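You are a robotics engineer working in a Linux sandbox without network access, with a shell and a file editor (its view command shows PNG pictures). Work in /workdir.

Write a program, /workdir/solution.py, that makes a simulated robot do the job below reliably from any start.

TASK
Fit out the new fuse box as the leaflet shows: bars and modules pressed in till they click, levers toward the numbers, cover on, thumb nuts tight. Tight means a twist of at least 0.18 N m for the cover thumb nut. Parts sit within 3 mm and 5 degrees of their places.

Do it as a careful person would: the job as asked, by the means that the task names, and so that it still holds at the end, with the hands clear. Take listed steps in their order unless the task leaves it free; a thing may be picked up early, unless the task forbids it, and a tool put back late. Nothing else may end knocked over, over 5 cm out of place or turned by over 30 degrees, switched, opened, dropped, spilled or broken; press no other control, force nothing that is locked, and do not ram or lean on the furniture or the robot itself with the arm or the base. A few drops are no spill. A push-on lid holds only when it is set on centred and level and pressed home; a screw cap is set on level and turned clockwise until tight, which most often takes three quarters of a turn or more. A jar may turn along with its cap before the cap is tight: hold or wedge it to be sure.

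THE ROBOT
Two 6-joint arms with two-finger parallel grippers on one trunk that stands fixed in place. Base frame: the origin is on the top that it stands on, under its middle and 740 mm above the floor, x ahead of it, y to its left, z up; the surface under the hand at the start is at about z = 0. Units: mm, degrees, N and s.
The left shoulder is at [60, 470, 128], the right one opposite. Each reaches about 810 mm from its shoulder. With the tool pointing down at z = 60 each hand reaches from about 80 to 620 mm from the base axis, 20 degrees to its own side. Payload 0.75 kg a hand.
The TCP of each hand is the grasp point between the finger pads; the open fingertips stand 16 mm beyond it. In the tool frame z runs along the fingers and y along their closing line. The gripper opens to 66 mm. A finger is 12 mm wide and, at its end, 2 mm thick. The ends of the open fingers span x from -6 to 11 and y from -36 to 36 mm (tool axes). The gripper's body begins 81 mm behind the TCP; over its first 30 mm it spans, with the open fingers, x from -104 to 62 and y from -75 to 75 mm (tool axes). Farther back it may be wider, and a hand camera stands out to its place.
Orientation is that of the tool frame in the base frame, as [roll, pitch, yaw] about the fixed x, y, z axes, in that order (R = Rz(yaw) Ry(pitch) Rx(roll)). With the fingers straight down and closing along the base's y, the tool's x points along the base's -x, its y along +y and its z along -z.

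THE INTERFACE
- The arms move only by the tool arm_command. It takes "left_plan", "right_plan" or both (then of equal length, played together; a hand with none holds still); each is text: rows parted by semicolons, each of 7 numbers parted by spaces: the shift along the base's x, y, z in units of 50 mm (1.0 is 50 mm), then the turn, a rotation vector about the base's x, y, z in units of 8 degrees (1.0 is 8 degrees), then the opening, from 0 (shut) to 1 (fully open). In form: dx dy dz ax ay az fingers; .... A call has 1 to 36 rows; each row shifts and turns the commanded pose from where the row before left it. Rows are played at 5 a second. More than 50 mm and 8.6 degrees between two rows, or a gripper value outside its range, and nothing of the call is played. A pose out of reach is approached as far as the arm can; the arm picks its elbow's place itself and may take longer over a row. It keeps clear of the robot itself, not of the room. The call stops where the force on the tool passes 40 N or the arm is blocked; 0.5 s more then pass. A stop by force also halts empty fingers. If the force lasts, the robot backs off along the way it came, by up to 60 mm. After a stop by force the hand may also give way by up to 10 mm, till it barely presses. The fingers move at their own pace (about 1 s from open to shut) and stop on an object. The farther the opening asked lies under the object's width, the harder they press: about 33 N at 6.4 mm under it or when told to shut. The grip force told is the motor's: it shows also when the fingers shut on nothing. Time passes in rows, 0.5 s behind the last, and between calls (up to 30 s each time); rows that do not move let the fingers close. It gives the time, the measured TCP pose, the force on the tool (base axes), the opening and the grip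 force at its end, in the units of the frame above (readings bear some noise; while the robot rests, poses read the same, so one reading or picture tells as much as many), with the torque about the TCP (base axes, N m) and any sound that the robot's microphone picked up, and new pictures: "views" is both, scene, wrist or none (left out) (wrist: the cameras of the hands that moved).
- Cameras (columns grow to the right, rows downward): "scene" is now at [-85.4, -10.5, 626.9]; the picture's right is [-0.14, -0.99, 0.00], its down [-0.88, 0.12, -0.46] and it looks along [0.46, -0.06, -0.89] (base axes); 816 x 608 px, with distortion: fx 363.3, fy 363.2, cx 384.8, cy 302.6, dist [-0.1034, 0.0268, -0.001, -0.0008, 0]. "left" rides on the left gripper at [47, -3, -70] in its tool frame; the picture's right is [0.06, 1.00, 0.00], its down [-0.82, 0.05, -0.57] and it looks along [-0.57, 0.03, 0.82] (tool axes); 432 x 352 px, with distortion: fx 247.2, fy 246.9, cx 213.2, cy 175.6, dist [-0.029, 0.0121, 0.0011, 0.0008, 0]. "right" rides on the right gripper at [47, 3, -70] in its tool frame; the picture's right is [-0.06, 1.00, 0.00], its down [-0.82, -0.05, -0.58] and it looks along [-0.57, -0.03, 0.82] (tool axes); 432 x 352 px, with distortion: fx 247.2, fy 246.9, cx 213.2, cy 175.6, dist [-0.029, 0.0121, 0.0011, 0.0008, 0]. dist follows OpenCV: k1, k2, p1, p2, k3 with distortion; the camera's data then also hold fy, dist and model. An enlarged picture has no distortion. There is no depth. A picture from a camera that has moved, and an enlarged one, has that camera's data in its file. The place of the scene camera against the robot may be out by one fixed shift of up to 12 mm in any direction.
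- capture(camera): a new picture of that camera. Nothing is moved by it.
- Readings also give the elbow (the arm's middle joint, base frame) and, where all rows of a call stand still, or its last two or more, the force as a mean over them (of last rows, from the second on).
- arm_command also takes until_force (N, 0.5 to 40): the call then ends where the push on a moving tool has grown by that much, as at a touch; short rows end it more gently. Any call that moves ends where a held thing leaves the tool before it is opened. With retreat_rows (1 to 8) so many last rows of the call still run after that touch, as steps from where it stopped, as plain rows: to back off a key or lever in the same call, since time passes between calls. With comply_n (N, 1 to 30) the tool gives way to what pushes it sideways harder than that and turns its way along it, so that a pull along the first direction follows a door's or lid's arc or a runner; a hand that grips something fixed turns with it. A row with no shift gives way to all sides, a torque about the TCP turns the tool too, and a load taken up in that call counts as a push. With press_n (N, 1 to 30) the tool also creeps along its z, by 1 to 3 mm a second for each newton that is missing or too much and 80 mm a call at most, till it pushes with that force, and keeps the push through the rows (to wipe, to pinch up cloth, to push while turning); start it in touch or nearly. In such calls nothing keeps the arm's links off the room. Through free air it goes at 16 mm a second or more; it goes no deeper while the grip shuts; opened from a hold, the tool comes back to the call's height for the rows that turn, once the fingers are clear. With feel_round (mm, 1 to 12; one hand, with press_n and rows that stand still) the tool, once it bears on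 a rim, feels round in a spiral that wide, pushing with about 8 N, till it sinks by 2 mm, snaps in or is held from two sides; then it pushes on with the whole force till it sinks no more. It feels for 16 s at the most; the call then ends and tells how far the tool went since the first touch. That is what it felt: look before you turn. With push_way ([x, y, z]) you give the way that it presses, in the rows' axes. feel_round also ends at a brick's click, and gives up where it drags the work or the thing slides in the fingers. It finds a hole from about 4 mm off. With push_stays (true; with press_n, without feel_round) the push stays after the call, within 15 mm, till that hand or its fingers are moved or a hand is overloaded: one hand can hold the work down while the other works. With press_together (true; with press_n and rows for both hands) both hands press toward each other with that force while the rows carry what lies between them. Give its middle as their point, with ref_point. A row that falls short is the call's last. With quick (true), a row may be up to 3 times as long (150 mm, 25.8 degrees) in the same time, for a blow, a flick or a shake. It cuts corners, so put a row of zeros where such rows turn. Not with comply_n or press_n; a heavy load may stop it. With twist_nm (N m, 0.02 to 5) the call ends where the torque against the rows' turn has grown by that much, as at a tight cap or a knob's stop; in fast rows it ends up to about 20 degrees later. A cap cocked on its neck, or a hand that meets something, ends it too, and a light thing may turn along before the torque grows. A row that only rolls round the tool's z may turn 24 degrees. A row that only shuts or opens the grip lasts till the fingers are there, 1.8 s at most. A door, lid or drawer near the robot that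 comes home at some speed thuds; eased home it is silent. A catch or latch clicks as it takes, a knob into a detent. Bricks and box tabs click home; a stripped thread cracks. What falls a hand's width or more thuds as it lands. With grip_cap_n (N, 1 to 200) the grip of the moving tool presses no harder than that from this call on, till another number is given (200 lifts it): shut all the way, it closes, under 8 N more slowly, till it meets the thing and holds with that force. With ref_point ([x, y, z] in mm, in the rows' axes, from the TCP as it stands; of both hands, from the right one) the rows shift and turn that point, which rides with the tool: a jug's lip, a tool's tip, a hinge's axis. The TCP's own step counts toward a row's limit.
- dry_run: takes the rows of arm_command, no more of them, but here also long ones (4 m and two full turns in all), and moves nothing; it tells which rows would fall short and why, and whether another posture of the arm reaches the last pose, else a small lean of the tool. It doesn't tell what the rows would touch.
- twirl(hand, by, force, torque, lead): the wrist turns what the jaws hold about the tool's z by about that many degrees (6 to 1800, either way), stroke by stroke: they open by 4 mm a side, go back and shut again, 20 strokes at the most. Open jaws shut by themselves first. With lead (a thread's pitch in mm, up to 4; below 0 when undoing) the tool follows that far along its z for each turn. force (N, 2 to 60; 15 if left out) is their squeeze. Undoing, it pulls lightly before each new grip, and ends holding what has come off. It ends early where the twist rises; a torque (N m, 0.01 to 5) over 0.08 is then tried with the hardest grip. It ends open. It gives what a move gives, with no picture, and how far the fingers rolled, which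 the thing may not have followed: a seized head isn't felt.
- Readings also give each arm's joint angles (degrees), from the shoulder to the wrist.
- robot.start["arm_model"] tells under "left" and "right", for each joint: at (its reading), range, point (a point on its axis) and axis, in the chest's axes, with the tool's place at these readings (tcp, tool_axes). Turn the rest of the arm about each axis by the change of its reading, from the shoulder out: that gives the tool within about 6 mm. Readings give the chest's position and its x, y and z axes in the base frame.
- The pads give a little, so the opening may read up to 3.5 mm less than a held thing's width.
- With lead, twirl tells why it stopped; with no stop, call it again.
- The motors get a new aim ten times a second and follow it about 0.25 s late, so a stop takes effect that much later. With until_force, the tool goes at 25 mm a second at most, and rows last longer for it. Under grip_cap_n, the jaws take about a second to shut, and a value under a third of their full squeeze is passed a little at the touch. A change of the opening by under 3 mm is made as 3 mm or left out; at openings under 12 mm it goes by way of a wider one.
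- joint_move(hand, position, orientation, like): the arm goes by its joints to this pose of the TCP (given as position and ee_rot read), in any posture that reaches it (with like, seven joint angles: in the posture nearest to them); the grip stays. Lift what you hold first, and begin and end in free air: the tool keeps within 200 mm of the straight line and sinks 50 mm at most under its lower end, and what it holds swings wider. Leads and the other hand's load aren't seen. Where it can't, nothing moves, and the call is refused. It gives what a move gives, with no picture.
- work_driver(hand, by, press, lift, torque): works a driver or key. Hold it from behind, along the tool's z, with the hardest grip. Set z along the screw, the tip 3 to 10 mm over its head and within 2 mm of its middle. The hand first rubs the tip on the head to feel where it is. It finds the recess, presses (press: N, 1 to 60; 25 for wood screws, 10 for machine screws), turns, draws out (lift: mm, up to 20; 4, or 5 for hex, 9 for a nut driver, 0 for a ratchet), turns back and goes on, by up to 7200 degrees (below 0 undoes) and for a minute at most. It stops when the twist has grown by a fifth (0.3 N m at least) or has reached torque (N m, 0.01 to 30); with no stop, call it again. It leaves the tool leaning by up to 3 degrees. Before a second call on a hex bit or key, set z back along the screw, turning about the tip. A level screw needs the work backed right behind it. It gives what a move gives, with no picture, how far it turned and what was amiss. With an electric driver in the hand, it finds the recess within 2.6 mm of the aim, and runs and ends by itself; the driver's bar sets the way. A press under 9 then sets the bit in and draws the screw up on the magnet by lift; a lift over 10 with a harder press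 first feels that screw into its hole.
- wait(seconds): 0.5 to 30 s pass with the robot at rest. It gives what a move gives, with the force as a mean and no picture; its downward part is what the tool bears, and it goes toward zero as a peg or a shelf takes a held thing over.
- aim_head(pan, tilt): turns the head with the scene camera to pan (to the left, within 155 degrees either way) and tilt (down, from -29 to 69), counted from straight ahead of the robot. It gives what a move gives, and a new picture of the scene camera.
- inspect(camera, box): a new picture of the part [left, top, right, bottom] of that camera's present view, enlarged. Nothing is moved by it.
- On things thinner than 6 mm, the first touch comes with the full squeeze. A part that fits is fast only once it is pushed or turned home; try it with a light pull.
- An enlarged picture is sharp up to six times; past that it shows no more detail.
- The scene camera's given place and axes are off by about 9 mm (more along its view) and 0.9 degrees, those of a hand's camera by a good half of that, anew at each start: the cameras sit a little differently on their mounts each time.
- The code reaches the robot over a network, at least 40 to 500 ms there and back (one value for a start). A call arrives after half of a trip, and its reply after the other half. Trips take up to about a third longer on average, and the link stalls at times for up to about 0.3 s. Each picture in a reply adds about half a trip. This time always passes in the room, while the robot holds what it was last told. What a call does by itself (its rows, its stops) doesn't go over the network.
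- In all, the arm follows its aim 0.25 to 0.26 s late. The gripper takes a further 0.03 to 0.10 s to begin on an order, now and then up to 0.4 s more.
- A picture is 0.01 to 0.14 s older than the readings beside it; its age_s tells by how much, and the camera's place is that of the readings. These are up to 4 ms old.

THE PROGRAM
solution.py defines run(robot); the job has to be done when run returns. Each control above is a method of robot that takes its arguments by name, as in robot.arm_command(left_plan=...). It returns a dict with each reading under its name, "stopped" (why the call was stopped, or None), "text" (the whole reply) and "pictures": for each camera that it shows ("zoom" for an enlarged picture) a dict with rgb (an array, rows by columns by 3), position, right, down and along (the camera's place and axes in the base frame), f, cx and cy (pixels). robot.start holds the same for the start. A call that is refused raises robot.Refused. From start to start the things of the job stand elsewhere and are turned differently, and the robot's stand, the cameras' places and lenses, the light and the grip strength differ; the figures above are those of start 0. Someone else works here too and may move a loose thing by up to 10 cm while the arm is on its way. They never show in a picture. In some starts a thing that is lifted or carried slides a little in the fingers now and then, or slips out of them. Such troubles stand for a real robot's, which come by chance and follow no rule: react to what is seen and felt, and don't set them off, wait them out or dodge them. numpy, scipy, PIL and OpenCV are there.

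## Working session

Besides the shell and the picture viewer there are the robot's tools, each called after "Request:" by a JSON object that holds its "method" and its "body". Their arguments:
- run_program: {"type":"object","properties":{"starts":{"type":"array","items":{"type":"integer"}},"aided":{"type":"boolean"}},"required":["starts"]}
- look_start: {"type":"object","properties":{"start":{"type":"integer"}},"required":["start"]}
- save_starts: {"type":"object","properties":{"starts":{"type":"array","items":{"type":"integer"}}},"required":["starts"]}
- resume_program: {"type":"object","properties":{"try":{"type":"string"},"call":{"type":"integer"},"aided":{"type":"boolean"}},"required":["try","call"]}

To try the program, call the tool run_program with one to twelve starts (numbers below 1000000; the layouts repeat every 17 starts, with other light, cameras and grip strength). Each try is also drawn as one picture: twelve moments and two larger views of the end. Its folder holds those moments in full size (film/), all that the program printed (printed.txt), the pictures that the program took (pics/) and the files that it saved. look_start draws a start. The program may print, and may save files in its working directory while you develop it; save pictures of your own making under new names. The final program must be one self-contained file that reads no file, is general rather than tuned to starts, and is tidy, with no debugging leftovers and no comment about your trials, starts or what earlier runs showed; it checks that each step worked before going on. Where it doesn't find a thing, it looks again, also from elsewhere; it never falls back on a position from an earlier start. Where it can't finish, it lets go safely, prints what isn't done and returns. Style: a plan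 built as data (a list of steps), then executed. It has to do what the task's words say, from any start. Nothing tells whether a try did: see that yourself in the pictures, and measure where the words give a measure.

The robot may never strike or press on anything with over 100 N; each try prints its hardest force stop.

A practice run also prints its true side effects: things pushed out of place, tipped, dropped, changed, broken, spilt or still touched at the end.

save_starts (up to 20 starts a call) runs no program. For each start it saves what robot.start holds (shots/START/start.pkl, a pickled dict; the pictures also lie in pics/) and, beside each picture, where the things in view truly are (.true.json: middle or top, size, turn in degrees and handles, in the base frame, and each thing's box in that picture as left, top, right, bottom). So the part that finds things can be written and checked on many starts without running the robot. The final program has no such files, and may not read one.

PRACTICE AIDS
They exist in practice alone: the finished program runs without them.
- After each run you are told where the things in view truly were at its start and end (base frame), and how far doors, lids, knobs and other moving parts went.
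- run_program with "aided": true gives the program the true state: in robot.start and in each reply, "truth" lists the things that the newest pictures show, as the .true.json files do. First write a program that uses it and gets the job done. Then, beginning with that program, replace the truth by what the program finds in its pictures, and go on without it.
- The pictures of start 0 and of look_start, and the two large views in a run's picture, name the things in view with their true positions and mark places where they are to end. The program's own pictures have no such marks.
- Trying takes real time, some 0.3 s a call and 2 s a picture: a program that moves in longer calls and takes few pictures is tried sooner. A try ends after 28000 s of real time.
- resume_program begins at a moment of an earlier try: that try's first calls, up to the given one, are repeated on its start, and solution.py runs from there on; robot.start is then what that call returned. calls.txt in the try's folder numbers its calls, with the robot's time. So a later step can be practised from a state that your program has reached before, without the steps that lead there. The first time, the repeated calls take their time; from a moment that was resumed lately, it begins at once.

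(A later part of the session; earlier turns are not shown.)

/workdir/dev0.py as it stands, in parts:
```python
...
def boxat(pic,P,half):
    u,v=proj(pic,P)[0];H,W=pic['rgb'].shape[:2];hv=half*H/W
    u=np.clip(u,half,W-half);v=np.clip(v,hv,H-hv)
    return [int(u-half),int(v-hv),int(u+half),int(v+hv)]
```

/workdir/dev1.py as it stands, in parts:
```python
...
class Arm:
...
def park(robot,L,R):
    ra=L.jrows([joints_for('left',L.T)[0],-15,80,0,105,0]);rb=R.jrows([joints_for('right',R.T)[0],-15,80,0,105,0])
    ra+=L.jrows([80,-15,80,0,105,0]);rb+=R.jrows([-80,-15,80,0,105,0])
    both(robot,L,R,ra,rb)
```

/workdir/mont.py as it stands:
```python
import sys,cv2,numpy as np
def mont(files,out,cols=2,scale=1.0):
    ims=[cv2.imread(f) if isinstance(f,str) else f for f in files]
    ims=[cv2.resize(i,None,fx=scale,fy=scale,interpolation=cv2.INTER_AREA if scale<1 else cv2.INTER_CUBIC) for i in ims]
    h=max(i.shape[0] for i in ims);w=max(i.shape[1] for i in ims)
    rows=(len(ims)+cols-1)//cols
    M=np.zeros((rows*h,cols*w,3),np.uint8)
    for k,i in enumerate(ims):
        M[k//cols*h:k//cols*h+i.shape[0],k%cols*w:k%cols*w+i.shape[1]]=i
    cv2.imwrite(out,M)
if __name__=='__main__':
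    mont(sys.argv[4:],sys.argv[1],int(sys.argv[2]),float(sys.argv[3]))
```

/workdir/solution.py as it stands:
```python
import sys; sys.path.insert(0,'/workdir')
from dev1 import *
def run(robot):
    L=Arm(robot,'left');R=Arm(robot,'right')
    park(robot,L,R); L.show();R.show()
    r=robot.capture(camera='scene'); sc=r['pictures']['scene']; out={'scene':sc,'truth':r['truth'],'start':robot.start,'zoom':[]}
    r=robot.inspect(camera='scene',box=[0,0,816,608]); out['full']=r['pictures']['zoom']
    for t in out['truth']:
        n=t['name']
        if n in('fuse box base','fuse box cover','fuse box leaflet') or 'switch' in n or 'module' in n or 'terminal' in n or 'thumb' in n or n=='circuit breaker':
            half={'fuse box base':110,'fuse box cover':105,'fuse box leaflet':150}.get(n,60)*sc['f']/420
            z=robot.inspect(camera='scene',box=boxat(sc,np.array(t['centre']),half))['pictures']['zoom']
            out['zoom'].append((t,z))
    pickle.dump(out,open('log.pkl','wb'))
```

Request:
{"method": "run_program", "body": {"starts": [17,18,19], "aided": true}}

```text
start 17: the program ran to its end; ended at 8 s after 18 calls; force stops 0; side effects: none; picture: runs/006_start17/film.png
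truly, at the start (base frame, mm): fuse box base middle [234.0, -80.0, 42.0], turned -91.0 degrees; fuse box cover middle [150.0, 215.0, 31.0], turned -86.0 degrees; neutral terminal bar middle [395.0, -48.0, 7.0], turned 124.0 degrees; earth terminal bar middle [473.0, 334.0, 7.0], turned 86.0 degrees; main switch middle [304.0, -294.0, 18.0], turned 148.0 degrees; earth leakage switch middle [391.0, -489.0, 18.0], turned 101.0 degrees; circuit breaker middle [97.0, -312.0, 37.0], turned -114.0 degrees; circuit breaker middle [200.0, -252.0, 37.0], turned -87.0 degrees; circuit breaker middle [236.0, -506.0, 37.0], turned -88.0 degrees; circuit breaker middle [197.0, -334.0, 37.0], turned -69.0 degrees; circuit breaker middle [297.0, -389.0, 37.0], turned -91.0 degrees; blank module middle [450.0, -374.0, 9.0], turned 148.0 degrees; cover thumb nut middle [350.0, 102.0, 9.0], turned 132.0 degrees; cover thumb nut middle [393.0, -138.0, 9.0], turned 147.0 degrees; fuse box leaflet middle [539.0, -55.0, 133.0], turned -90.0 degrees; line cleat middle [320.0, 375.0, 13.0], turned -84.0 degrees
truly, at the end (base frame, mm): fuse box base middle [234.0, -80.0, 42.0], turned -91.0 degrees; fuse box cover middle [150.0, 215.0, 31.0], turned -86.0 degrees; neutral terminal bar middle [395.0, -48.0, 7.0], turned 124.0 degrees; earth terminal bar middle [473.0, 334.0, 7.0], turned 86.0 degrees; main switch middle [304.0, -294.0, 18.0], turned 148.0 degrees; earth leakage switch middle [391.0, -489.0, 18.0], turned 101.0 degrees; circuit breaker middle [97.0, -312.0, 37.0], turned -114.0 degrees; circuit breaker middle [200.0, -252.0, 37.0], turned -87.0 degrees; circuit breaker middle [236.0, -506.0, 37.0], turned -88.0 degrees; circuit breaker middle [197.0, -334.0, 37.0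], turned -69.0 degrees; circuit breaker middle [297.0, -389.0, 37.0], turned -91.0 degrees; blank module middle [450.0, -374.0, 9.0], turned 148.0 degrees; cover thumb nut middle [350.0, 102.0, 9.0], turned 132.0 degrees; cover thumb nut middle [393.0, -138.0, 9.0], turned 147.0 degrees; gearbox thumb nut middle [140.0, -802.0, 53.0], turned -90.0 degrees; gearbox cover middle [180.0, -801.0, 53.0], turned -90.0 degrees
 5.8 pos [109.7 752.8 369.8] err [-0.1  0.3  6.4 -0.2 -1.1 -0.3] F [0.4, 0.8, 2.6] w 66.1 
 5.8 pos [ 111.  -757.6  364.2] err [ 1.2 -5.1  0.8  0.3 -0.4  0.4] F [0.4, -2.0, 2.5] w 66.1

start 18: the program ran to its end; ended at 8 s after 17 calls; force stops 0; side effects: none; picture: runs/006_start18/film.png
truly, at the start (base frame, mm): fuse box base middle [285.0, -239.0, 42.0], turned -87.0 degrees; fuse box cover middle [171.0, 57.0, 31.0], turned -80.0 degrees; neutral terminal bar middle [390.0, 12.0, 7.0], turned 21.0 degrees; earth terminal bar middle [411.0, 165.0, 7.0], turned 23.0 degrees; main switch middle [550.0, -630.0, 18.0], turned -101.0 degrees; earth leakage switch middle [369.0, -541.0, 37.0], turned -91.0 degrees; circuit breaker middle [263.0, -518.0, 37.0], turned -105.0 degrees; circuit breaker middle [273.0, -428.0, 37.0], turned -77.0 degrees; circuit breaker middle [353.0, -664.0, 37.0], turned -109.0 degrees; circuit breaker middle [265.0, -475.0, 37.0], turned -90.0 degrees; circuit breaker middle [190.0, -605.0, 37.0], turned -64.0 degrees; blank module middle [422.0, -347.0, 9.0], turned 5.0 degrees; cover thumb nut middle [353.0, -433.0, 9.0], turned -174.0 degrees; cover thumb nut middle [427.0, -468.0, 9.0], turned -31.0 degrees; wing nut middle [380.0, 400.0, 11.0], turned -78.0 degrees; wing nut middle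 [440.0, 370.0, 11.0], turned -70.0 degrees
truly, at the end (base frame, mm): fuse box base middle [285.0, -239.0, 42.0], turned -87.0 degrees; fuse box cover middle [171.0, 57.0, 31.0], turned -80.0 degrees; neutral terminal bar middle [390.0, 12.0, 7.0], turned 21.0 degrees; earth terminal bar middle [411.0, 165.0, 7.0], turned 23.0 degrees; main switch middle [550.0, -630.0, 18.0], turned -101.0 degrees; earth leakage switch middle [369.0, -541.0, 37.0], turned -91.0 degrees; circuit breaker middle [263.0, -518.0, 37.0], turned -105.0 degrees; circuit breaker middle [273.0, -428.0, 37.0], turned -77.0 degrees; circuit breaker middle [353.0, -664.0, 37.0], turned -109.0 degrees; circuit breaker middle [265.0, -475.0, 37.0], turned -90.0 degrees; circuit breaker middle [190.0, -605.0, 37.0], turned -64.0 degrees; blank module middle [422.0, -347.0, 9.0], turned 5.0 degrees; cover thumb nut middle [353.0, -433.0, 9.0], turned -174.0 degrees; cover thumb nut middle [427.0, -468.0, 9.0], turned -31.0 degrees; gearbox cover middle [230.0, -951.0, 53.0], turned -90.0 degrees; gearbox thumb nut middle [190.0, -952.0, 53.0], turned -90.0 degrees
 4.2 pos [113.4 756.5 363.3] err [ 3.6  4.  -0.1 -0.2  0.1 -0.2] F [0.4, 2.8, 3.2] w 66.0 
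 4.2 pos [ 109.5 -754.7  365.3] err [-0.3 -2.2  1.9  0.2 -0.1  0.2] F [-1.4, 2.5, -2.5] w 66.0

start 19: the program ran to its end; ended at 13 s after 17 calls; force stops 0; side effects: none; picture: runs/006_start19/film.png
truly, at the start (base frame, mm): fuse box base middle [246.0, -49.0, 42.0], turned -83.0 degrees; fuse box cover middle [236.0, 257.0, 31.0], turned 37.0 degrees; neutral terminal bar middle [472.0, 241.0, 7.0], turned -132.0 degrees; earth terminal bar middle [496.0, 314.0, 7.0], turned -5.0 degrees; main switch middle [455.0, -331.0, 18.0], turned -174.0 degrees; earth leakage switch middle [167.0, -260.0, 18.0], turned -3.0 degrees; circuit breaker middle [318.0, -323.0, 37.0], turned -113.0 degrees; circuit breaker middle [305.0, -234.0, 37.0], turned -96.0 degrees; circuit breaker middle [261.0, -467.0, 37.0], turned -75.0 degrees; circuit breaker middle [265.0, -275.0, 37.0], turned -90.0 degrees; circuit breaker middle [222.0, -405.0, 37.0], turned -79.0 degrees; blank module middle [380.0, -451.0, 9.0], turned 31.0 degrees; cover thumb nut middle [431.0, 91.0, 9.0], turned -120.0 degrees; cover thumb nut middle [395.0, 13.0, 9.0], turned 178.0 degrees; fuse box leaflet middle [578.0, -19.0, 133.0], turned -90.0 degrees; line cleat middle [370.0, 425.0, 13.0], turned -84.0 degrees
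truly, at the end (base frame, mm): fuse box base middle [246.0, -49.0, 42.0], turned -83.0 degrees; fuse box cover middle [236.0, 257.0, 31.0], turned 37.0 degrees; neutral terminal bar middle [472.0, 241.0, 7.0], turned -132.0 degrees; earth terminal bar middle [496.0, 314.0, 7.0], turned -5.0 degrees; main switch middle [455.0, -331.0, 18.0], turned -174.0 degrees; earth leakage switch middle [167.0, -260.0, 18.0], turned -3.0 degrees; circuit breaker middle [318.0, -323.0, 37.0], turned -113.0 degrees; circuit breaker middle [305.0, -234.0, 37.0], turned -96.0 degrees; circuit breaker middle [261.0, -467.0, 37.0], turned -75.0 degrees; circuit breaker middle [265.0, -275.0, 37.0], turned -90.0 degrees; circuit breaker middle [222.0, -405.0, 37.0], turned -79.0 degrees; blank module middle [380.0, -451.0, 9.0], turned 31.0 degrees; cover thumb nut middle [431.0, 91.0, 9.0], turned -120.0 degrees; cover thumb nut middle [395.0, 13.0, 9.0], turned 178.0 degrees; gearbox cover middle [230.0, -751.0, 53.0], turned -90.0 degrees; gearbox thumb nut middle [270.0, -752.0, 53.0], turned -90.0 degrees
 5.6 pos [109.3 756.6 364.8] err [-0.5  4.1  1.4 -0.6 -0.9 -0.3] F [0.4, 2.3, 3.0] w 66.0 
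 5.6 pos [ 110.4 -751.8  366. ] err [ 0.6  0.7  2.6  0.5 -0.8  0.3] F [-0.7, 2.5, -2.2] w 66.0
```

```bash
cd /workdir; ls -la --time-style=full-iso runs/*/log.pkl runs/*/solution.py
```

```text
-rw-r--r-- 1 agent agent      702 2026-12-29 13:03:37.825524390 +0000 runs/003_start4/solution.py
-rw-r--r-- 1 agent agent     2344 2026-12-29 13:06:28.579331112 +0000 runs/004_start4/solution.py
-rw-r--r-- 1 agent agent 23263227 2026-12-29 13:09:01.259009581 +0000 runs/005_start4/log.pkl
-rw-r--r-- 1 agent agent      935 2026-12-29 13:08:25.299391227 +0000 runs/005_start4/solution.py
-rw-r--r-- 1 agent agent 27640544 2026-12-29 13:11:14.291015192 +0000 runs/006_start17/log.pkl
-rw-r--r-- 1 agent agent      880 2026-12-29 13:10:56.720759622 +0000 runs/006_start17/solution.py
-rw-r--r-- 1 agent agent 26156683 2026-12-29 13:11:13.695015167 +0000 runs/006_start18/log.pkl
-rw-r--r-- 1 agent agent      880 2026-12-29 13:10:57.145091635 +0000 runs/006_start18/solution.py
-rw-r--r-- 1 agent agent 26156692 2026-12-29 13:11:17.099015311 +0000 runs/006_start19/log.pkl
-rw-r--r-- 1 agent agent      880 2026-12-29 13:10:57.538592377 +0000 runs/006_start19/solution.py
```

```bash
cd /workdir; python3 -c "
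import pickle,glob
from mont import mont
ims=[]
for s in (17,18,19):
    L=pickle.load(open(f'runs/006_start{s}/log.pkl','rb'))
    ims.append(L['full']['rgb'][:,:,::-1])
    for t,z in L['zoom']:
        if 'leaflet' in t['name']: ims.append(z['rgb'][:,:,::-1])
mont(ims,'view/a.png',2,1)
"; python3 -c "
import pickle,numpy as np,cv2
from mont import mont
from dev0 import proj
import json
ims=[]
for s in range(17):
    d=pickle.load(open(f'/workdir/shots/{s}/start.pkl','rb'));ims.append(d['pictures']['scene']['rgb'][:,:,::-1])
mont(ims[9:17],'view/b.png',3,0.75)
"
```

```text
(no output)
```

View /workdir/view/a.png

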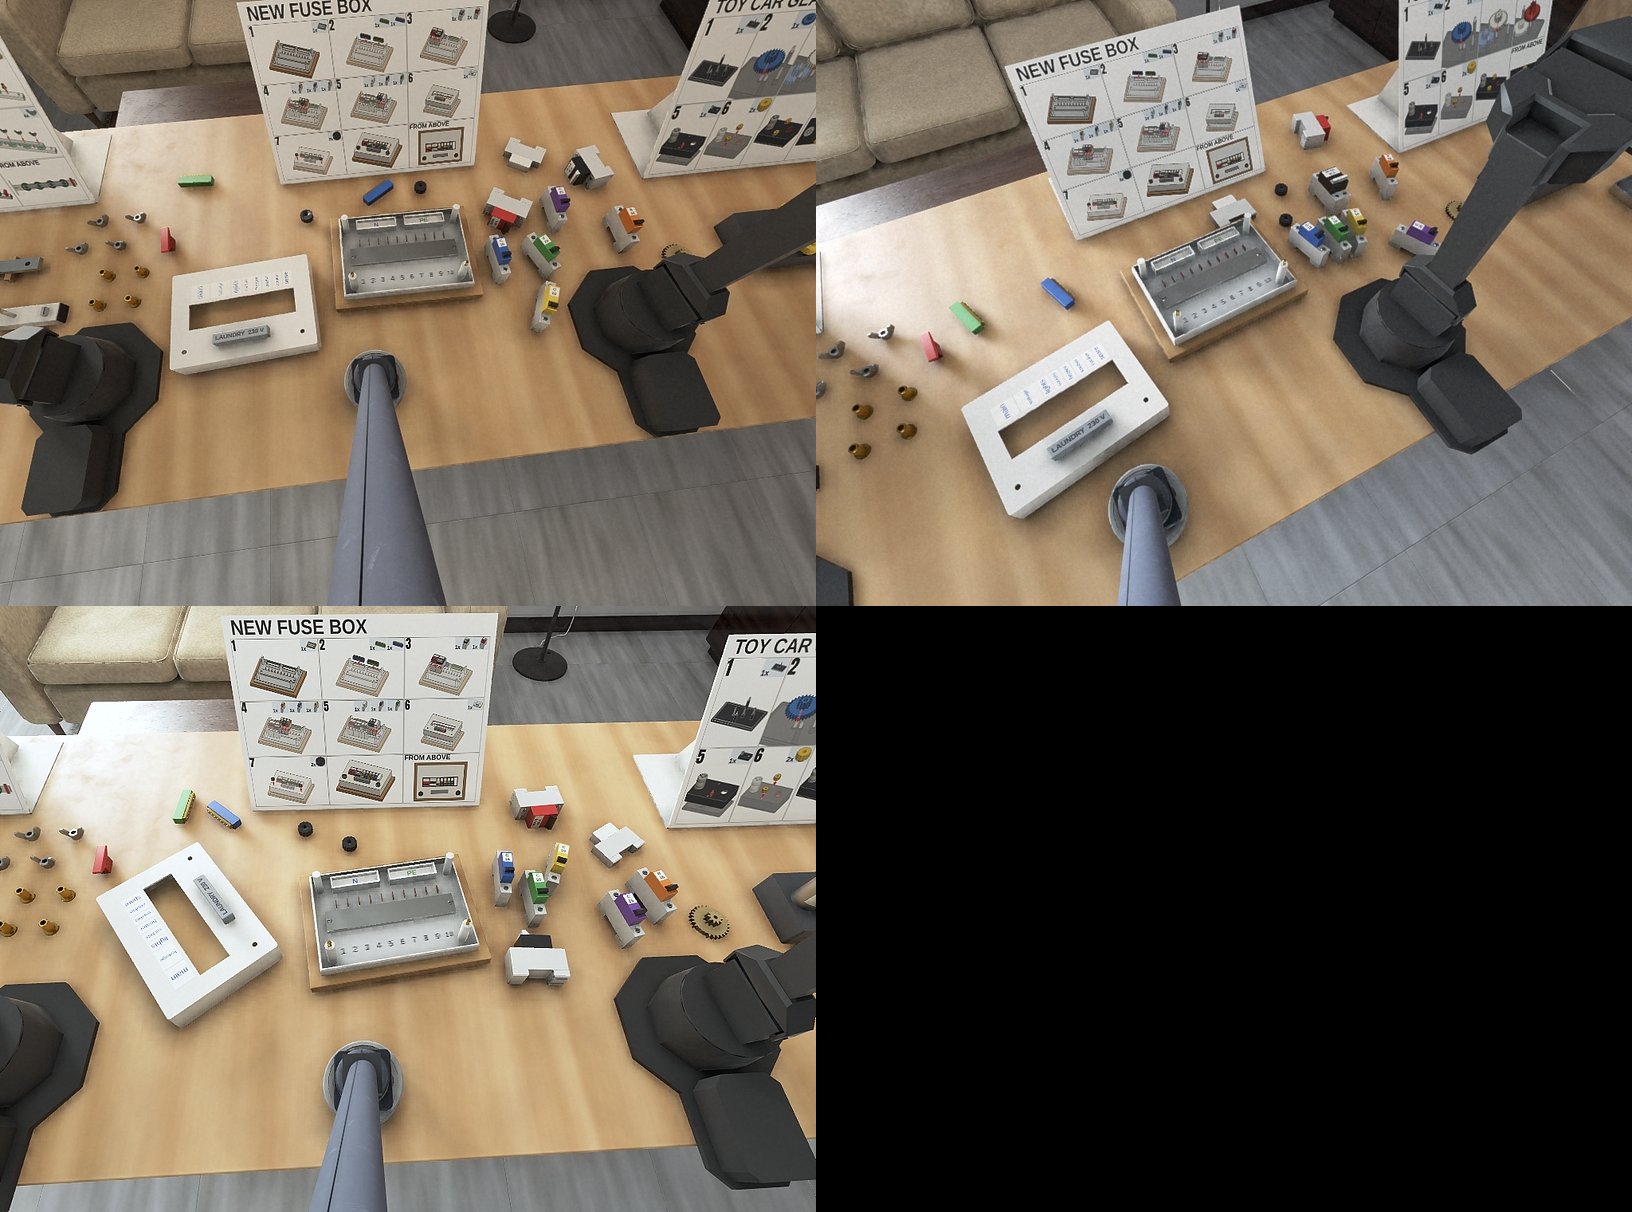

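View /workdir/view/b.png

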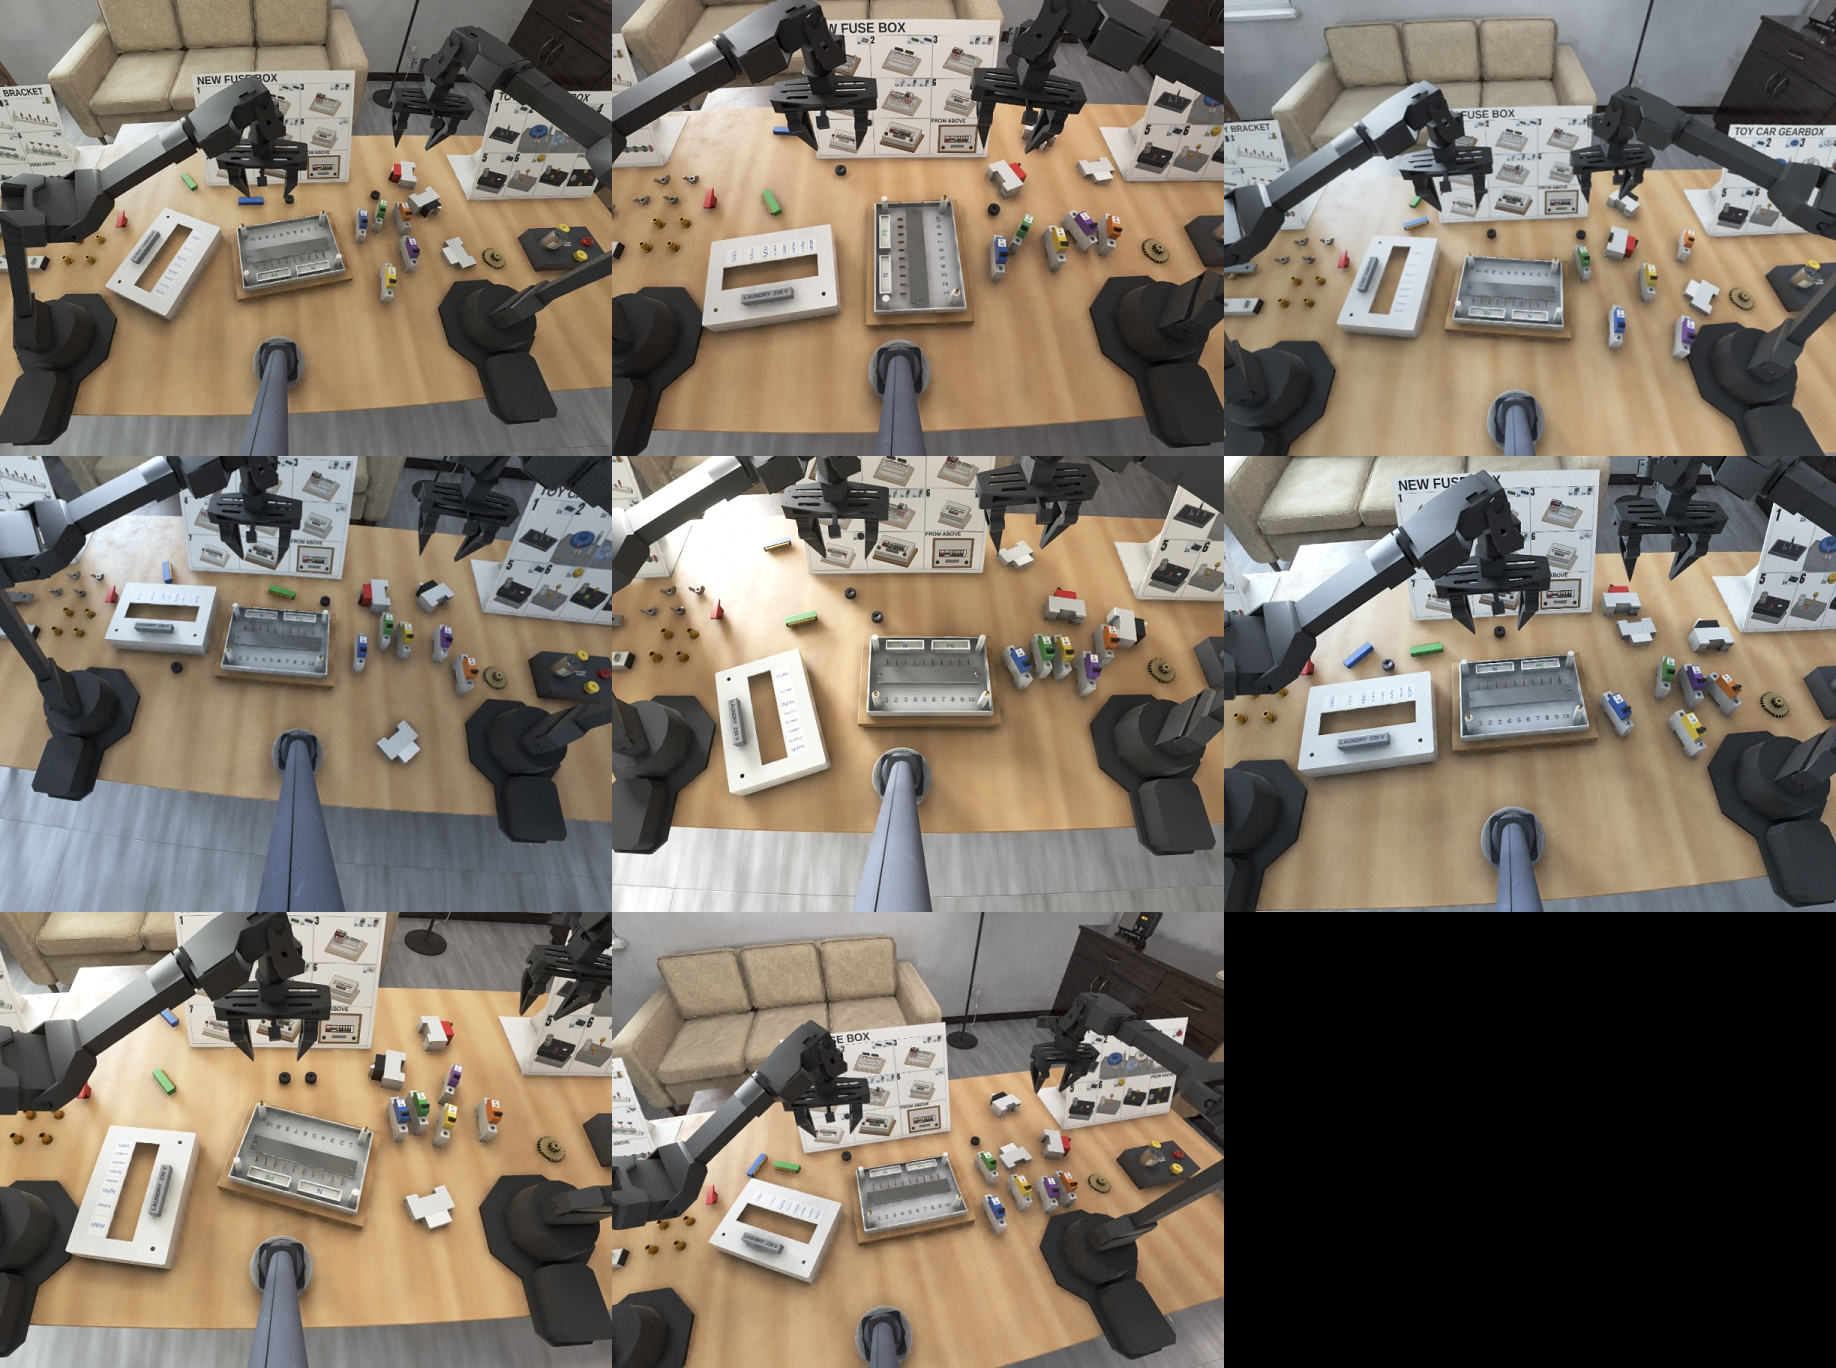

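```bash
cd /workdir; cat > solution.py <<'EOF'
import sys; sys.path.insert(0,'/workdir')
from dev1 import *
def run(robot):
    L=Arm(robot,'left');R=Arm(robot,'right')
    park(robot,L,R)
    r=robot.capture(camera='scene'); sc=r['pictures']['scene']; out={'scene':sc,'truth':r['truth'],'start':robot.start,'zoom':[],'wrist':[]}
    r=robot.inspect(camera='scene',box=[0,0,816,608]); out['full']=r['pictures']['zoom']
    base=[t for t in out['truth'] if t['name']=='fuse box base'][0]
    for t in out['truth']:
        n=t['name']
        if n in('fuse box base','fuse box cover') or 'switch' in n or 'module' in n or 'terminal' in n or 'cover thumb' in n or n=='circuit breaker':
            half={'fuse box base':110,'fuse box cover':105}.get(n,55)*sc['f']/420
            z=robot.inspect(camera='scene',box=boxat(sc,np.array(t['centre']),half))['pictures']['zoom']
            out['zoom'].append((t,z))
    c=np.array([530.,base['centre'][1]+30,90])
    out['leaflet']=robot.inspect(camera='scene',box=boxat(sc,c,135*sc['f']/420))['pictures']['zoom']
    pickle.dump(out,open('log.pkl','wb'))
EOF
```

```text
(no output)
```

Request:
{"method": "run_program", "body": {"starts": [20,21,22,23,24,25,26], "aided": true}}

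```text
start 20: the program ran to its end; ended at 9 s after 18 calls; force stops 0; side effects: none; picture: runs/007_start20/film.png
truly, at the start (base frame, mm): fuse box base middle [208.0, -95.0, 42.0], turned 93.0 degrees; fuse box cover middle [211.0, 232.0, 31.0], turned 102.0 degrees; neutral terminal bar middle [411.0, 156.0, 7.0], turned -94.0 degrees; earth terminal bar middle [463.0, 266.0, 7.0], turned -16.0 degrees; main switch middle [381.0, -98.0, 18.0], turned 3.0 degrees; earth leakage switch middle [381.0, -512.0, 18.0], turned -30.0 degrees; circuit breaker middle [282.0, -365.0, 37.0], turned -96.0 degrees; circuit breaker middle [281.0, -270.0, 37.0], turned -83.0 degrees; circuit breaker middle [220.0, -469.0, 37.0], turned -82.0 degrees; circuit breaker middle [178.0, -289.0, 37.0], turned -92.0 degrees; circuit breaker middle [318.0, -420.0, 37.0], turned -72.0 degrees; blank module middle [479.0, -384.0, 9.0], turned 23.0 degrees; cover thumb nut middle [360.0, -294.0, 9.0], turned -137.0 degrees; cover thumb nut middle [370.0, 65.0, 9.0], turned 123.0 degrees; fuse box leaflet middle [584.0, -64.0, 133.0], turned -91.0 degrees; stripped gear middle [220.0, -610.0, 10.0], turned -90.0 degrees
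truly, at the end (base frame, mm): fuse box base middle [208.0, -95.0, 42.0], turned 93.0 degrees; fuse box cover middle [211.0, 232.0, 31.0], turned 102.0 degrees; neutral terminal bar middle [411.0, 156.0, 7.0], turned -94.0 degrees; earth terminal bar middle [463.0, 266.0, 7.0], turned -16.0 degrees; main switch middle [381.0, -98.0, 18.0], turned 3.0 degrees; earth leakage switch middle [381.0, -512.0, 18.0], turned -30.0 degrees; circuit breaker middle [282.0, -365.0, 37.0], turned -96.0 degrees; circuit breaker middle [281.0, -270.0, 37.0], turned -83.0 degrees; circuit breaker middle [220.0, -469.0, 37.0], turned -82.0 degrees; circuit breaker middle [178.0, -289.0, 37.0], turned -92.0 degrees; circuit breaker middle [318.0, -420.0, 37.0], turned -72.0 degrees; blank module middle [479.0, -384.0, 9.0], turned 23.0 degrees; cover thumb nut middle [360.0, -294.0, 9.0], turned -137.0 degrees; cover thumb nut middle [370.0, 65.0, 9.0], turned 123.0 degrees; gearbox thumb nut middle [190.0, -802.0, 53.0], turned -90.0 degrees; gearbox cover middle [230.0, -801.0, 53.0], turned -90.0 degrees

start 21: the program ran to its end; ended at 9 s after 18 calls; force stops 0; side effects: none; picture: runs/007_start21/film.png
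truly, at the start (base frame, mm): fuse box base middle [253.0, -214.0, 42.0], turned -86.0 degrees; fuse box cover middle [215.0, 108.0, 31.0], turned -99.0 degrees; neutral terminal bar middle [522.0, 136.0, 7.0], turned 110.0 degrees; earth terminal bar middle [402.0, 98.0, 7.0], turned 84.0 degrees; main switch middle [361.0, -425.0, 37.0], turned -93.0 degrees; earth leakage switch middle [404.0, -602.0, 18.0], turned 88.0 degrees; circuit breaker middle [367.0, -520.0, 37.0], turned -80.0 degrees; circuit breaker middle [216.0, -399.0, 37.0], turned -101.0 degrees; circuit breaker middle [275.0, -634.0, 37.0], turned -105.0 degrees; circuit breaker middle [266.0, -511.0, 37.0], turned -80.0 degrees; circuit breaker middle [163.0, -568.0, 37.0], turned -57.0 degrees; blank module middle [474.0, -482.0, 9.0], turned -16.0 degrees; cover thumb nut middle [390.0, 16.0, 9.0], turned 57.0 degrees; cover thumb nut middle [415.0, -124.0, 9.0], turned -88.0 degrees; wing nut middle [380.0, 400.0, 11.0], turned -78.0 degrees; wing nut middle [440.0, 370.0, 11.0], turned -70.0 degrees
truly, at the end (base frame, mm): fuse box base middle [253.0, -214.0, 42.0], turned -86.0 degrees; fuse box cover middle [215.0, 108.0, 31.0], turned -99.0 degrees; neutral terminal bar middle [522.0, 136.0, 7.0], turned 110.0 degrees; earth terminal bar middle [402.0, 98.0, 7.0], turned 84.0 degrees; main switch middle [361.0, -425.0, 37.0], turned -93.0 degrees; earth leakage switch middle [404.0, -602.0, 18.0], turned 88.0 degrees; circuit breaker middle [367.0, -520.0, 37.0], turned -80.0 degrees; circuit breaker middle [216.0, -399.0, 37.0], turned -101.0 degrees; circuit breaker middle [275.0, -634.0, 37.0], turned -105.0 degrees; circuit breaker middle [266.0, -511.0, 37.0], turned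 -80.0 degrees; circuit breaker middle [163.0, -568.0, 37.0], turned -57.0 degrees; blank module middle [474.0, -482.0, 9.0], turned -16.0 degrees; cover thumb nut middle [390.0, 16.0, 9.0], turned 57.0 degrees; cover thumb nut middle [415.0, -124.0, 9.0], turned -88.0 degrees; gearbox cover middle [230.0, -951.0, 53.0], turned -90.0 degrees; stripped gear middle [220.0, -760.0, 10.0], turned -90.0 degrees

start 22: the program ran to its end; ended at 7 s after 18 calls; force stops 0; side effects: none; picture: runs/007_start22/film.png
truly, at the start (base frame, mm): fuse box base middle [204.0, 68.0, 42.0], turned -174.0 degrees; fuse box cover middle [330.0, 384.0, 31.0], turned -172.0 degrees; neutral terminal bar middle [419.0, 49.0, 7.0], turned 162.0 degrees; earth terminal bar middle [543.0, 399.0, 7.0], turned -128.0 degrees; main switch middle [416.0, -50.0, 37.0], turned -103.0 degrees; earth leakage switch middle [314.0, -401.0, 18.0], turned -19.0 degrees; circuit breaker middle [151.0, -123.0, 37.0], turned -84.0 degrees; circuit breaker middle [284.0, -82.0, 37.0], turned -113.0 degrees; circuit breaker middle [187.0, -225.0, 37.0], turned -95.0 degrees; circuit breaker middle [298.0, -165.0, 37.0], turned -53.0 degrees; circuit breaker middle [177.0, -300.0, 37.0], turned -60.0 degrees; blank module middle [436.0, -286.0, 9.0], turned -143.0 degrees; cover thumb nut middle [337.0, -238.0, 9.0], turned 15.0 degrees; cover thumb nut middle [389.0, 239.0, 9.0], turned 123.0 degrees; fuse box leaflet middle [594.0, 100.0, 133.0], turned -89.0 degrees; line cleat middle [370.0, 525.0, 13.0], turned -84.0 degrees
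truly, at the end (base frame, mm): fuse box base middle [204.0, 68.0, 42.0], turned -174.0 degrees; fuse box cover middle [330.0, 384.0, 31.0], turned -172.0 degrees; neutral terminal bar middle [419.0, 49.0, 7.0], turned 162.0 degrees; earth terminal bar middle [543.0, 399.0, 7.0], turned -128.0 degrees; main switch middle [416.0, -50.0, 37.0], turned -103.0 degrees; earth leakage switch middle [314.0, -401.0, 18.0], turned -19.0 degrees; circuit breaker middle [151.0, -123.0, 37.0], turned -84.0 degrees; circuit breaker middle [284.0, -82.0, 37.0], turned -113.0 degrees; circuit breaker middle [187.0, -225.0, 37.0], turned -95.0 degrees; circuit breaker middle [298.0, -165.0, 37.0], turned -53.0 degrees; circuit breaker middle [177.0, -300.0, 37.0], turned -60.0 degrees; blank module middle [436.0, -286.0, 9.0], turned -143.0 degrees; cover thumb nut middle [337.0, -238.0, 9.0], turned 15.0 degrees; cover thumb nut middle [389.0, 239.0, 9.0], turned 123.0 degrees; gearbox thumb nut middle [190.0, -652.0, 53.0], turned -90.0 degrees; gearbox cover middle [230.0, -651.0, 53.0], turned -90.0 degrees

start 23: the program ran to its end; ended at 11 s after 18 calls; force stops 0; side effects: none; picture: runs/007_start23/film.png
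truly, at the start (base frame, mm): fuse box base middle [231.0, -258.0, 42.0], turned 94.0 degrees; fuse box cover middle [180.0, 66.0, 31.0], turned -179.0 degrees; neutral terminal bar middle [367.0, -31.0, 7.0], turned -8.0 degrees; earth terminal bar middle [375.0, 88.0, 7.0], turned 144.0 degrees; main switch middle [401.0, -629.0, 18.0], turned -1.0 degrees; earth leakage switch middle [386.0, -514.0, 18.0], turned -167.0 degrees; circuit breaker middle [267.0, -520.0, 37.0], turned -89.0 degrees; circuit breaker middle [239.0, -437.0, 37.0], turned -92.0 degrees; circuit breaker middle [154.0, -647.0, 37.0], turned -79.0 degrees; circuit breaker middle [281.0, -476.0, 37.0], turned -90.0 degrees; circuit breaker middle [208.0, -553.0, 37.0], turned -90.0 degrees; blank module middle [257.0, -634.0, 9.0], turned 70.0 degrees; cover thumb nut middle [135.0, -67.0, 9.0], turned 24.0 degrees; cover thumb nut middle [392.0, -410.0, 9.0], turned -122.0 degrees; wing nut middle [380.0, 400.0, 11.0], turned -78.0 degrees; wing nut middle [440.0, 370.0, 11.0], turned -70.0 degrees
truly, at the end (base frame, mm): fuse box base middle [231.0, -258.0, 42.0], turned 94.0 degrees; fuse box cover middle [180.0, 66.0, 31.0], turned -179.0 degrees; neutral terminal bar middle [367.0, -31.0, 7.0], turned -8.0 degrees; earth terminal bar middle [375.0, 88.0, 7.0], turned 144.0 degrees; main switch middle [401.0, -629.0, 18.0], turned -1.0 degrees; earth leakage switch middle [386.0, -514.0, 18.0], turned -167.0 degrees; circuit breaker middle [267.0, -520.0, 37.0], turned -89.0 degrees; circuit breaker middle [239.0, -437.0, 37.0], turned -92.0 degrees; circuit breaker middle [154.0, -647.0, 37.0], turned -79.0 degrees; circuit breaker middle [281.0, -476.0, 37.0], turned -90.0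 degrees; circuit breaker middle [208.0, -553.0, 37.0], turned -90.0 degrees; blank module middle [257.0, -634.0, 9.0], turned 70.0 degrees; cover thumb nut middle [135.0, -67.0, 9.0], turned 24.0 degrees; cover thumb nut middle [392.0, -410.0, 9.0], turned -122.0 degrees; gearbox cover middle [230.0, -951.0, 53.0], turned -90.0 degrees; stripped gear middle [220.0, -760.0, 10.0], turned -90.0 degrees

start 24: the program ran to its end; ended at 7 s after 18 calls; force stops 0; side effects: none; picture: runs/007_start24/film.png
truly, at the start (base frame, mm): fuse box base middle [246.0, -38.0, 42.0], turned -90.0 degrees; fuse box cover middle [221.0, 256.0, 31.0], turned -87.0 degrees; neutral terminal bar middle [488.0, 399.0, 7.0], turned 120.0 degrees; earth terminal bar middle [420.0, 346.0, 12.0], turned -66.0 degrees; main switch middle [379.0, -253.0, 18.0], turned 38.0 degrees; earth leakage switch middle [483.0, -460.0, 18.0], turned -68.0 degrees; circuit breaker middle [261.0, -332.0, 37.0], turned -99.0 degrees; circuit breaker middle [237.0, -221.0, 37.0], turned -62.0 degrees; circuit breaker middle [230.0, -433.0, 37.0], turned -100.0 degrees; circuit breaker middle [257.0, -288.0, 37.0], turned -89.0 degrees; circuit breaker middle [142.0, -320.0, 37.0], turned -66.0 degrees; blank module middle [403.0, -14.0, 9.0], turned -7.0 degrees; cover thumb nut middle [382.0, 112.0, 9.0], turned 120.0 degrees; cover thumb nut middle [367.0, 206.0, 9.0], turned -164.0 degrees; fuse box leaflet middle [589.0, -5.0, 133.0], turned -90.0 degrees; stripped gear middle [220.0, -560.0, 10.0], turned -90.0 degrees
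truly, at the end (base frame, mm): fuse box base middle [246.0, -38.0, 42.0], turned -90.0 degrees; fuse box cover middle [221.0, 256.0, 31.0], turned -87.0 degrees; neutral terminal bar middle [488.0, 399.0, 7.0], turned 120.0 degrees; earth terminal bar middle [420.0, 346.0, 12.0], turned -66.0 degrees; main switch middle [379.0, -253.0, 18.0], turned 38.0 degrees; earth leakage switch middle [483.0, -460.0, 18.0], turned -68.0 degrees; circuit breaker middle [261.0, -332.0, 37.0], turned -99.0 degrees; circuit breaker middle [237.0, -221.0, 37.0], turned -62.0 degrees; circuit breaker middle [230.0, -433.0, 37.0], turned -100.0 degrees; circuit breaker middle [257.0, -288.0, 37.0], turned -89.0 degrees; circuit breaker middle [142.0, -320.0, 37.0], turned -66.0 degrees; blank module middle [403.0, -14.0, 9.0], turned -7.0 degrees; cover thumb nut middle [382.0, 112.0, 9.0], turned 120.0 degrees; cover thumb nut middle [367.0, 206.0, 9.0], turned -164.0 degrees; gearbox thumb nut middle [190.0, -752.0, 53.0], turned -90.0 degrees; gearbox cover middle [230.0, -751.0, 53.0], turned -90.0 degrees

start 25: the program ran to its end; ended at 9 s after 18 calls; force stops 0; side effects: none; picture: runs/007_start25/film.png
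truly, at the start (base frame, mm): fuse box base middle [239.0, 56.0, 42.0], turned -89.0 degrees; fuse box cover middle [271.0, 342.0, 31.0], turned -91.0 degrees; neutral terminal bar middle [407.0, 288.0, 7.0], turned -113.0 degrees; earth terminal bar middle [425.0, 411.0, 7.0], turned 10.0 degrees; main switch middle [356.0, -336.0, 18.0], turned -166.0 degrees; earth leakage switch middle [436.0, -43.0, 18.0], turned 14.0 degrees; circuit breaker middle [272.0, -224.0, 37.0], turned -99.0 degrees; circuit breaker middle [329.0, -137.0, 37.0], turned -84.0 degrees; circuit breaker middle [154.0, -248.0, 37.0], turned -98.0 degrees; circuit breaker middle [331.0, -178.0, 37.0], turned -89.0 degrees; circuit breaker middle [155.0, -174.0, 37.0], turned -59.0 degrees; blank module middle [441.0, -146.0, 9.0], turned 66.0 degrees; cover thumb nut middle [447.0, -279.0, 9.0], turned -17.0 degrees; cover thumb nut middle [382.0, 114.0, 9.0], turned 21.0 degrees; fuse box leaflet middle [589.0, 95.0, 133.0], turned -90.0 degrees; stripped gear middle [220.0, -460.0, 10.0], turned -90.0 degrees
truly, at the end (base frame, mm): fuse box base middle [239.0, 56.0, 42.0], turned -89.0 degrees; fuse box cover middle [271.0, 342.0, 31.0], turned -91.0 degrees; neutral terminal bar middle [407.0, 288.0, 7.0], turned -113.0 degrees; earth terminal bar middle [425.0, 411.0, 7.0], turned 10.0 degrees; main switch middle [356.0, -336.0, 18.0], turned -166.0 degrees; earth leakage switch middle [436.0, -43.0, 18.0], turned 14.0 degrees; circuit breaker middle [272.0, -224.0, 37.0], turned -99.0 degrees; circuit breaker middle [329.0, -137.0, 37.0], turned -84.0 degrees; circuit breaker middle [154.0, -248.0, 37.0], turned -98.0 degrees; circuit breaker middle [331.0, -178.0, 37.0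], turned -89.0 degrees; circuit breaker middle [155.0, -174.0, 37.0], turned -59.0 degrees; blank module middle [441.0, -146.0, 9.0], turned 66.0 degrees; cover thumb nut middle [447.0, -279.0, 9.0], turned -17.0 degrees; cover thumb nut middle [382.0, 114.0, 9.0], turned 21.0 degrees; gearbox cover middle [230.0, -651.0, 53.0], turned -90.0 degrees; gearbox thumb nut middle [270.0, -652.0, 53.0], turned -90.0 degrees

start 26: the program ran to its end; ended at 13 s after 18 calls; force stops 0; side effects: none; picture: runs/007_start26/film.png
truly, at the start (base frame, mm): fuse box base middle [255.0, -28.0, 42.0], turned 99.0 degrees; fuse box cover middle [242.0, 267.0, 31.0], turned 156.0 degrees; neutral terminal bar middle [430.0, 71.0, 7.0], turned 89.0 degrees; earth terminal bar middle [512.0, 259.0, 7.0], turned 37.0 degrees; main switch middle [507.0, -379.0, 18.0], turned 78.0 degrees; earth leakage switch middle [391.0, -419.0, 18.0], turned -154.0 degrees; circuit breaker middle [162.0, -251.0, 37.0], turned -101.0 degrees; circuit breaker middle [322.0, -217.0, 37.0], turned -98.0 degrees; circuit breaker middle [340.0, -332.0, 37.0], turned -89.0 degrees; circuit breaker middle [353.0, -273.0, 37.0], turned -110.0 degrees; circuit breaker middle [235.0, -321.0, 37.0], turned -90.0 degrees; blank module middle [235.0, -456.0, 9.0], turned 105.0 degrees; cover thumb nut middle [434.0, -283.0, 9.0], turned -170.0 degrees; cover thumb nut middle [427.0, -37.0, 9.0], turned 34.0 degrees; fuse box leaflet middle [589.0, -5.0, 133.0], turned -90.0 degrees; line cleat middle [370.0, 425.0, 13.0], turned -84.0 degrees
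truly, at the end (base frame, mm): fuse box base middle [255.0, -28.0, 42.0], turned 99.0 degrees; fuse box cover middle [242.0, 267.0, 31.0], turned 156.0 degrees; neutral terminal bar middle [430.0, 71.0, 7.0], turned 89.0 degrees; earth terminal bar middle [512.0, 259.0, 7.0], turned 37.0 degrees; main switch middle [507.0, -379.0, 18.0], turned 78.0 degrees; earth leakage switch middle [391.0, -419.0, 18.0], turned -154.0 degrees; circuit breaker middle [162.0, -251.0, 37.0], turned -101.0 degrees; circuit breaker middle [322.0, -217.0, 37.0], turned -98.0 degrees; circuit breaker middle [340.0, -332.0, 37.0], turned -89.0 degrees; circuit breaker middle [353.0, -273.0, 37.0], turned -110.0 degrees; circuit breaker middle [235.0, -321.0, 37.0], turned -90.0 degrees; blank module middle [235.0, -456.0, 9.0], turned 105.0 degrees; cover thumb nut middle [434.0, -283.0, 9.0], turned -170.0 degrees; cover thumb nut middle [427.0, -37.0, 9.0], turned 34.0 degrees; gearbox cover middle [230.0, -751.0, 53.0], turned -90.0 degrees; gearbox thumb nut middle [270.0, -752.0, 53.0], turned -90.0 degrees
```

```bash
cd /workdir
python3 -c "
import pickle,glob
from mont import mont
ims=[]
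for s in range(20,26):
    L=pickle.load(open(f'runs/007_start{s}/log.pkl','rb'))
    ims.append(L['leaflet']['rgb'][:,:,::-1])
mont(ims,'view/a.png',3,0.75)
"
```

```text
(no output)
```

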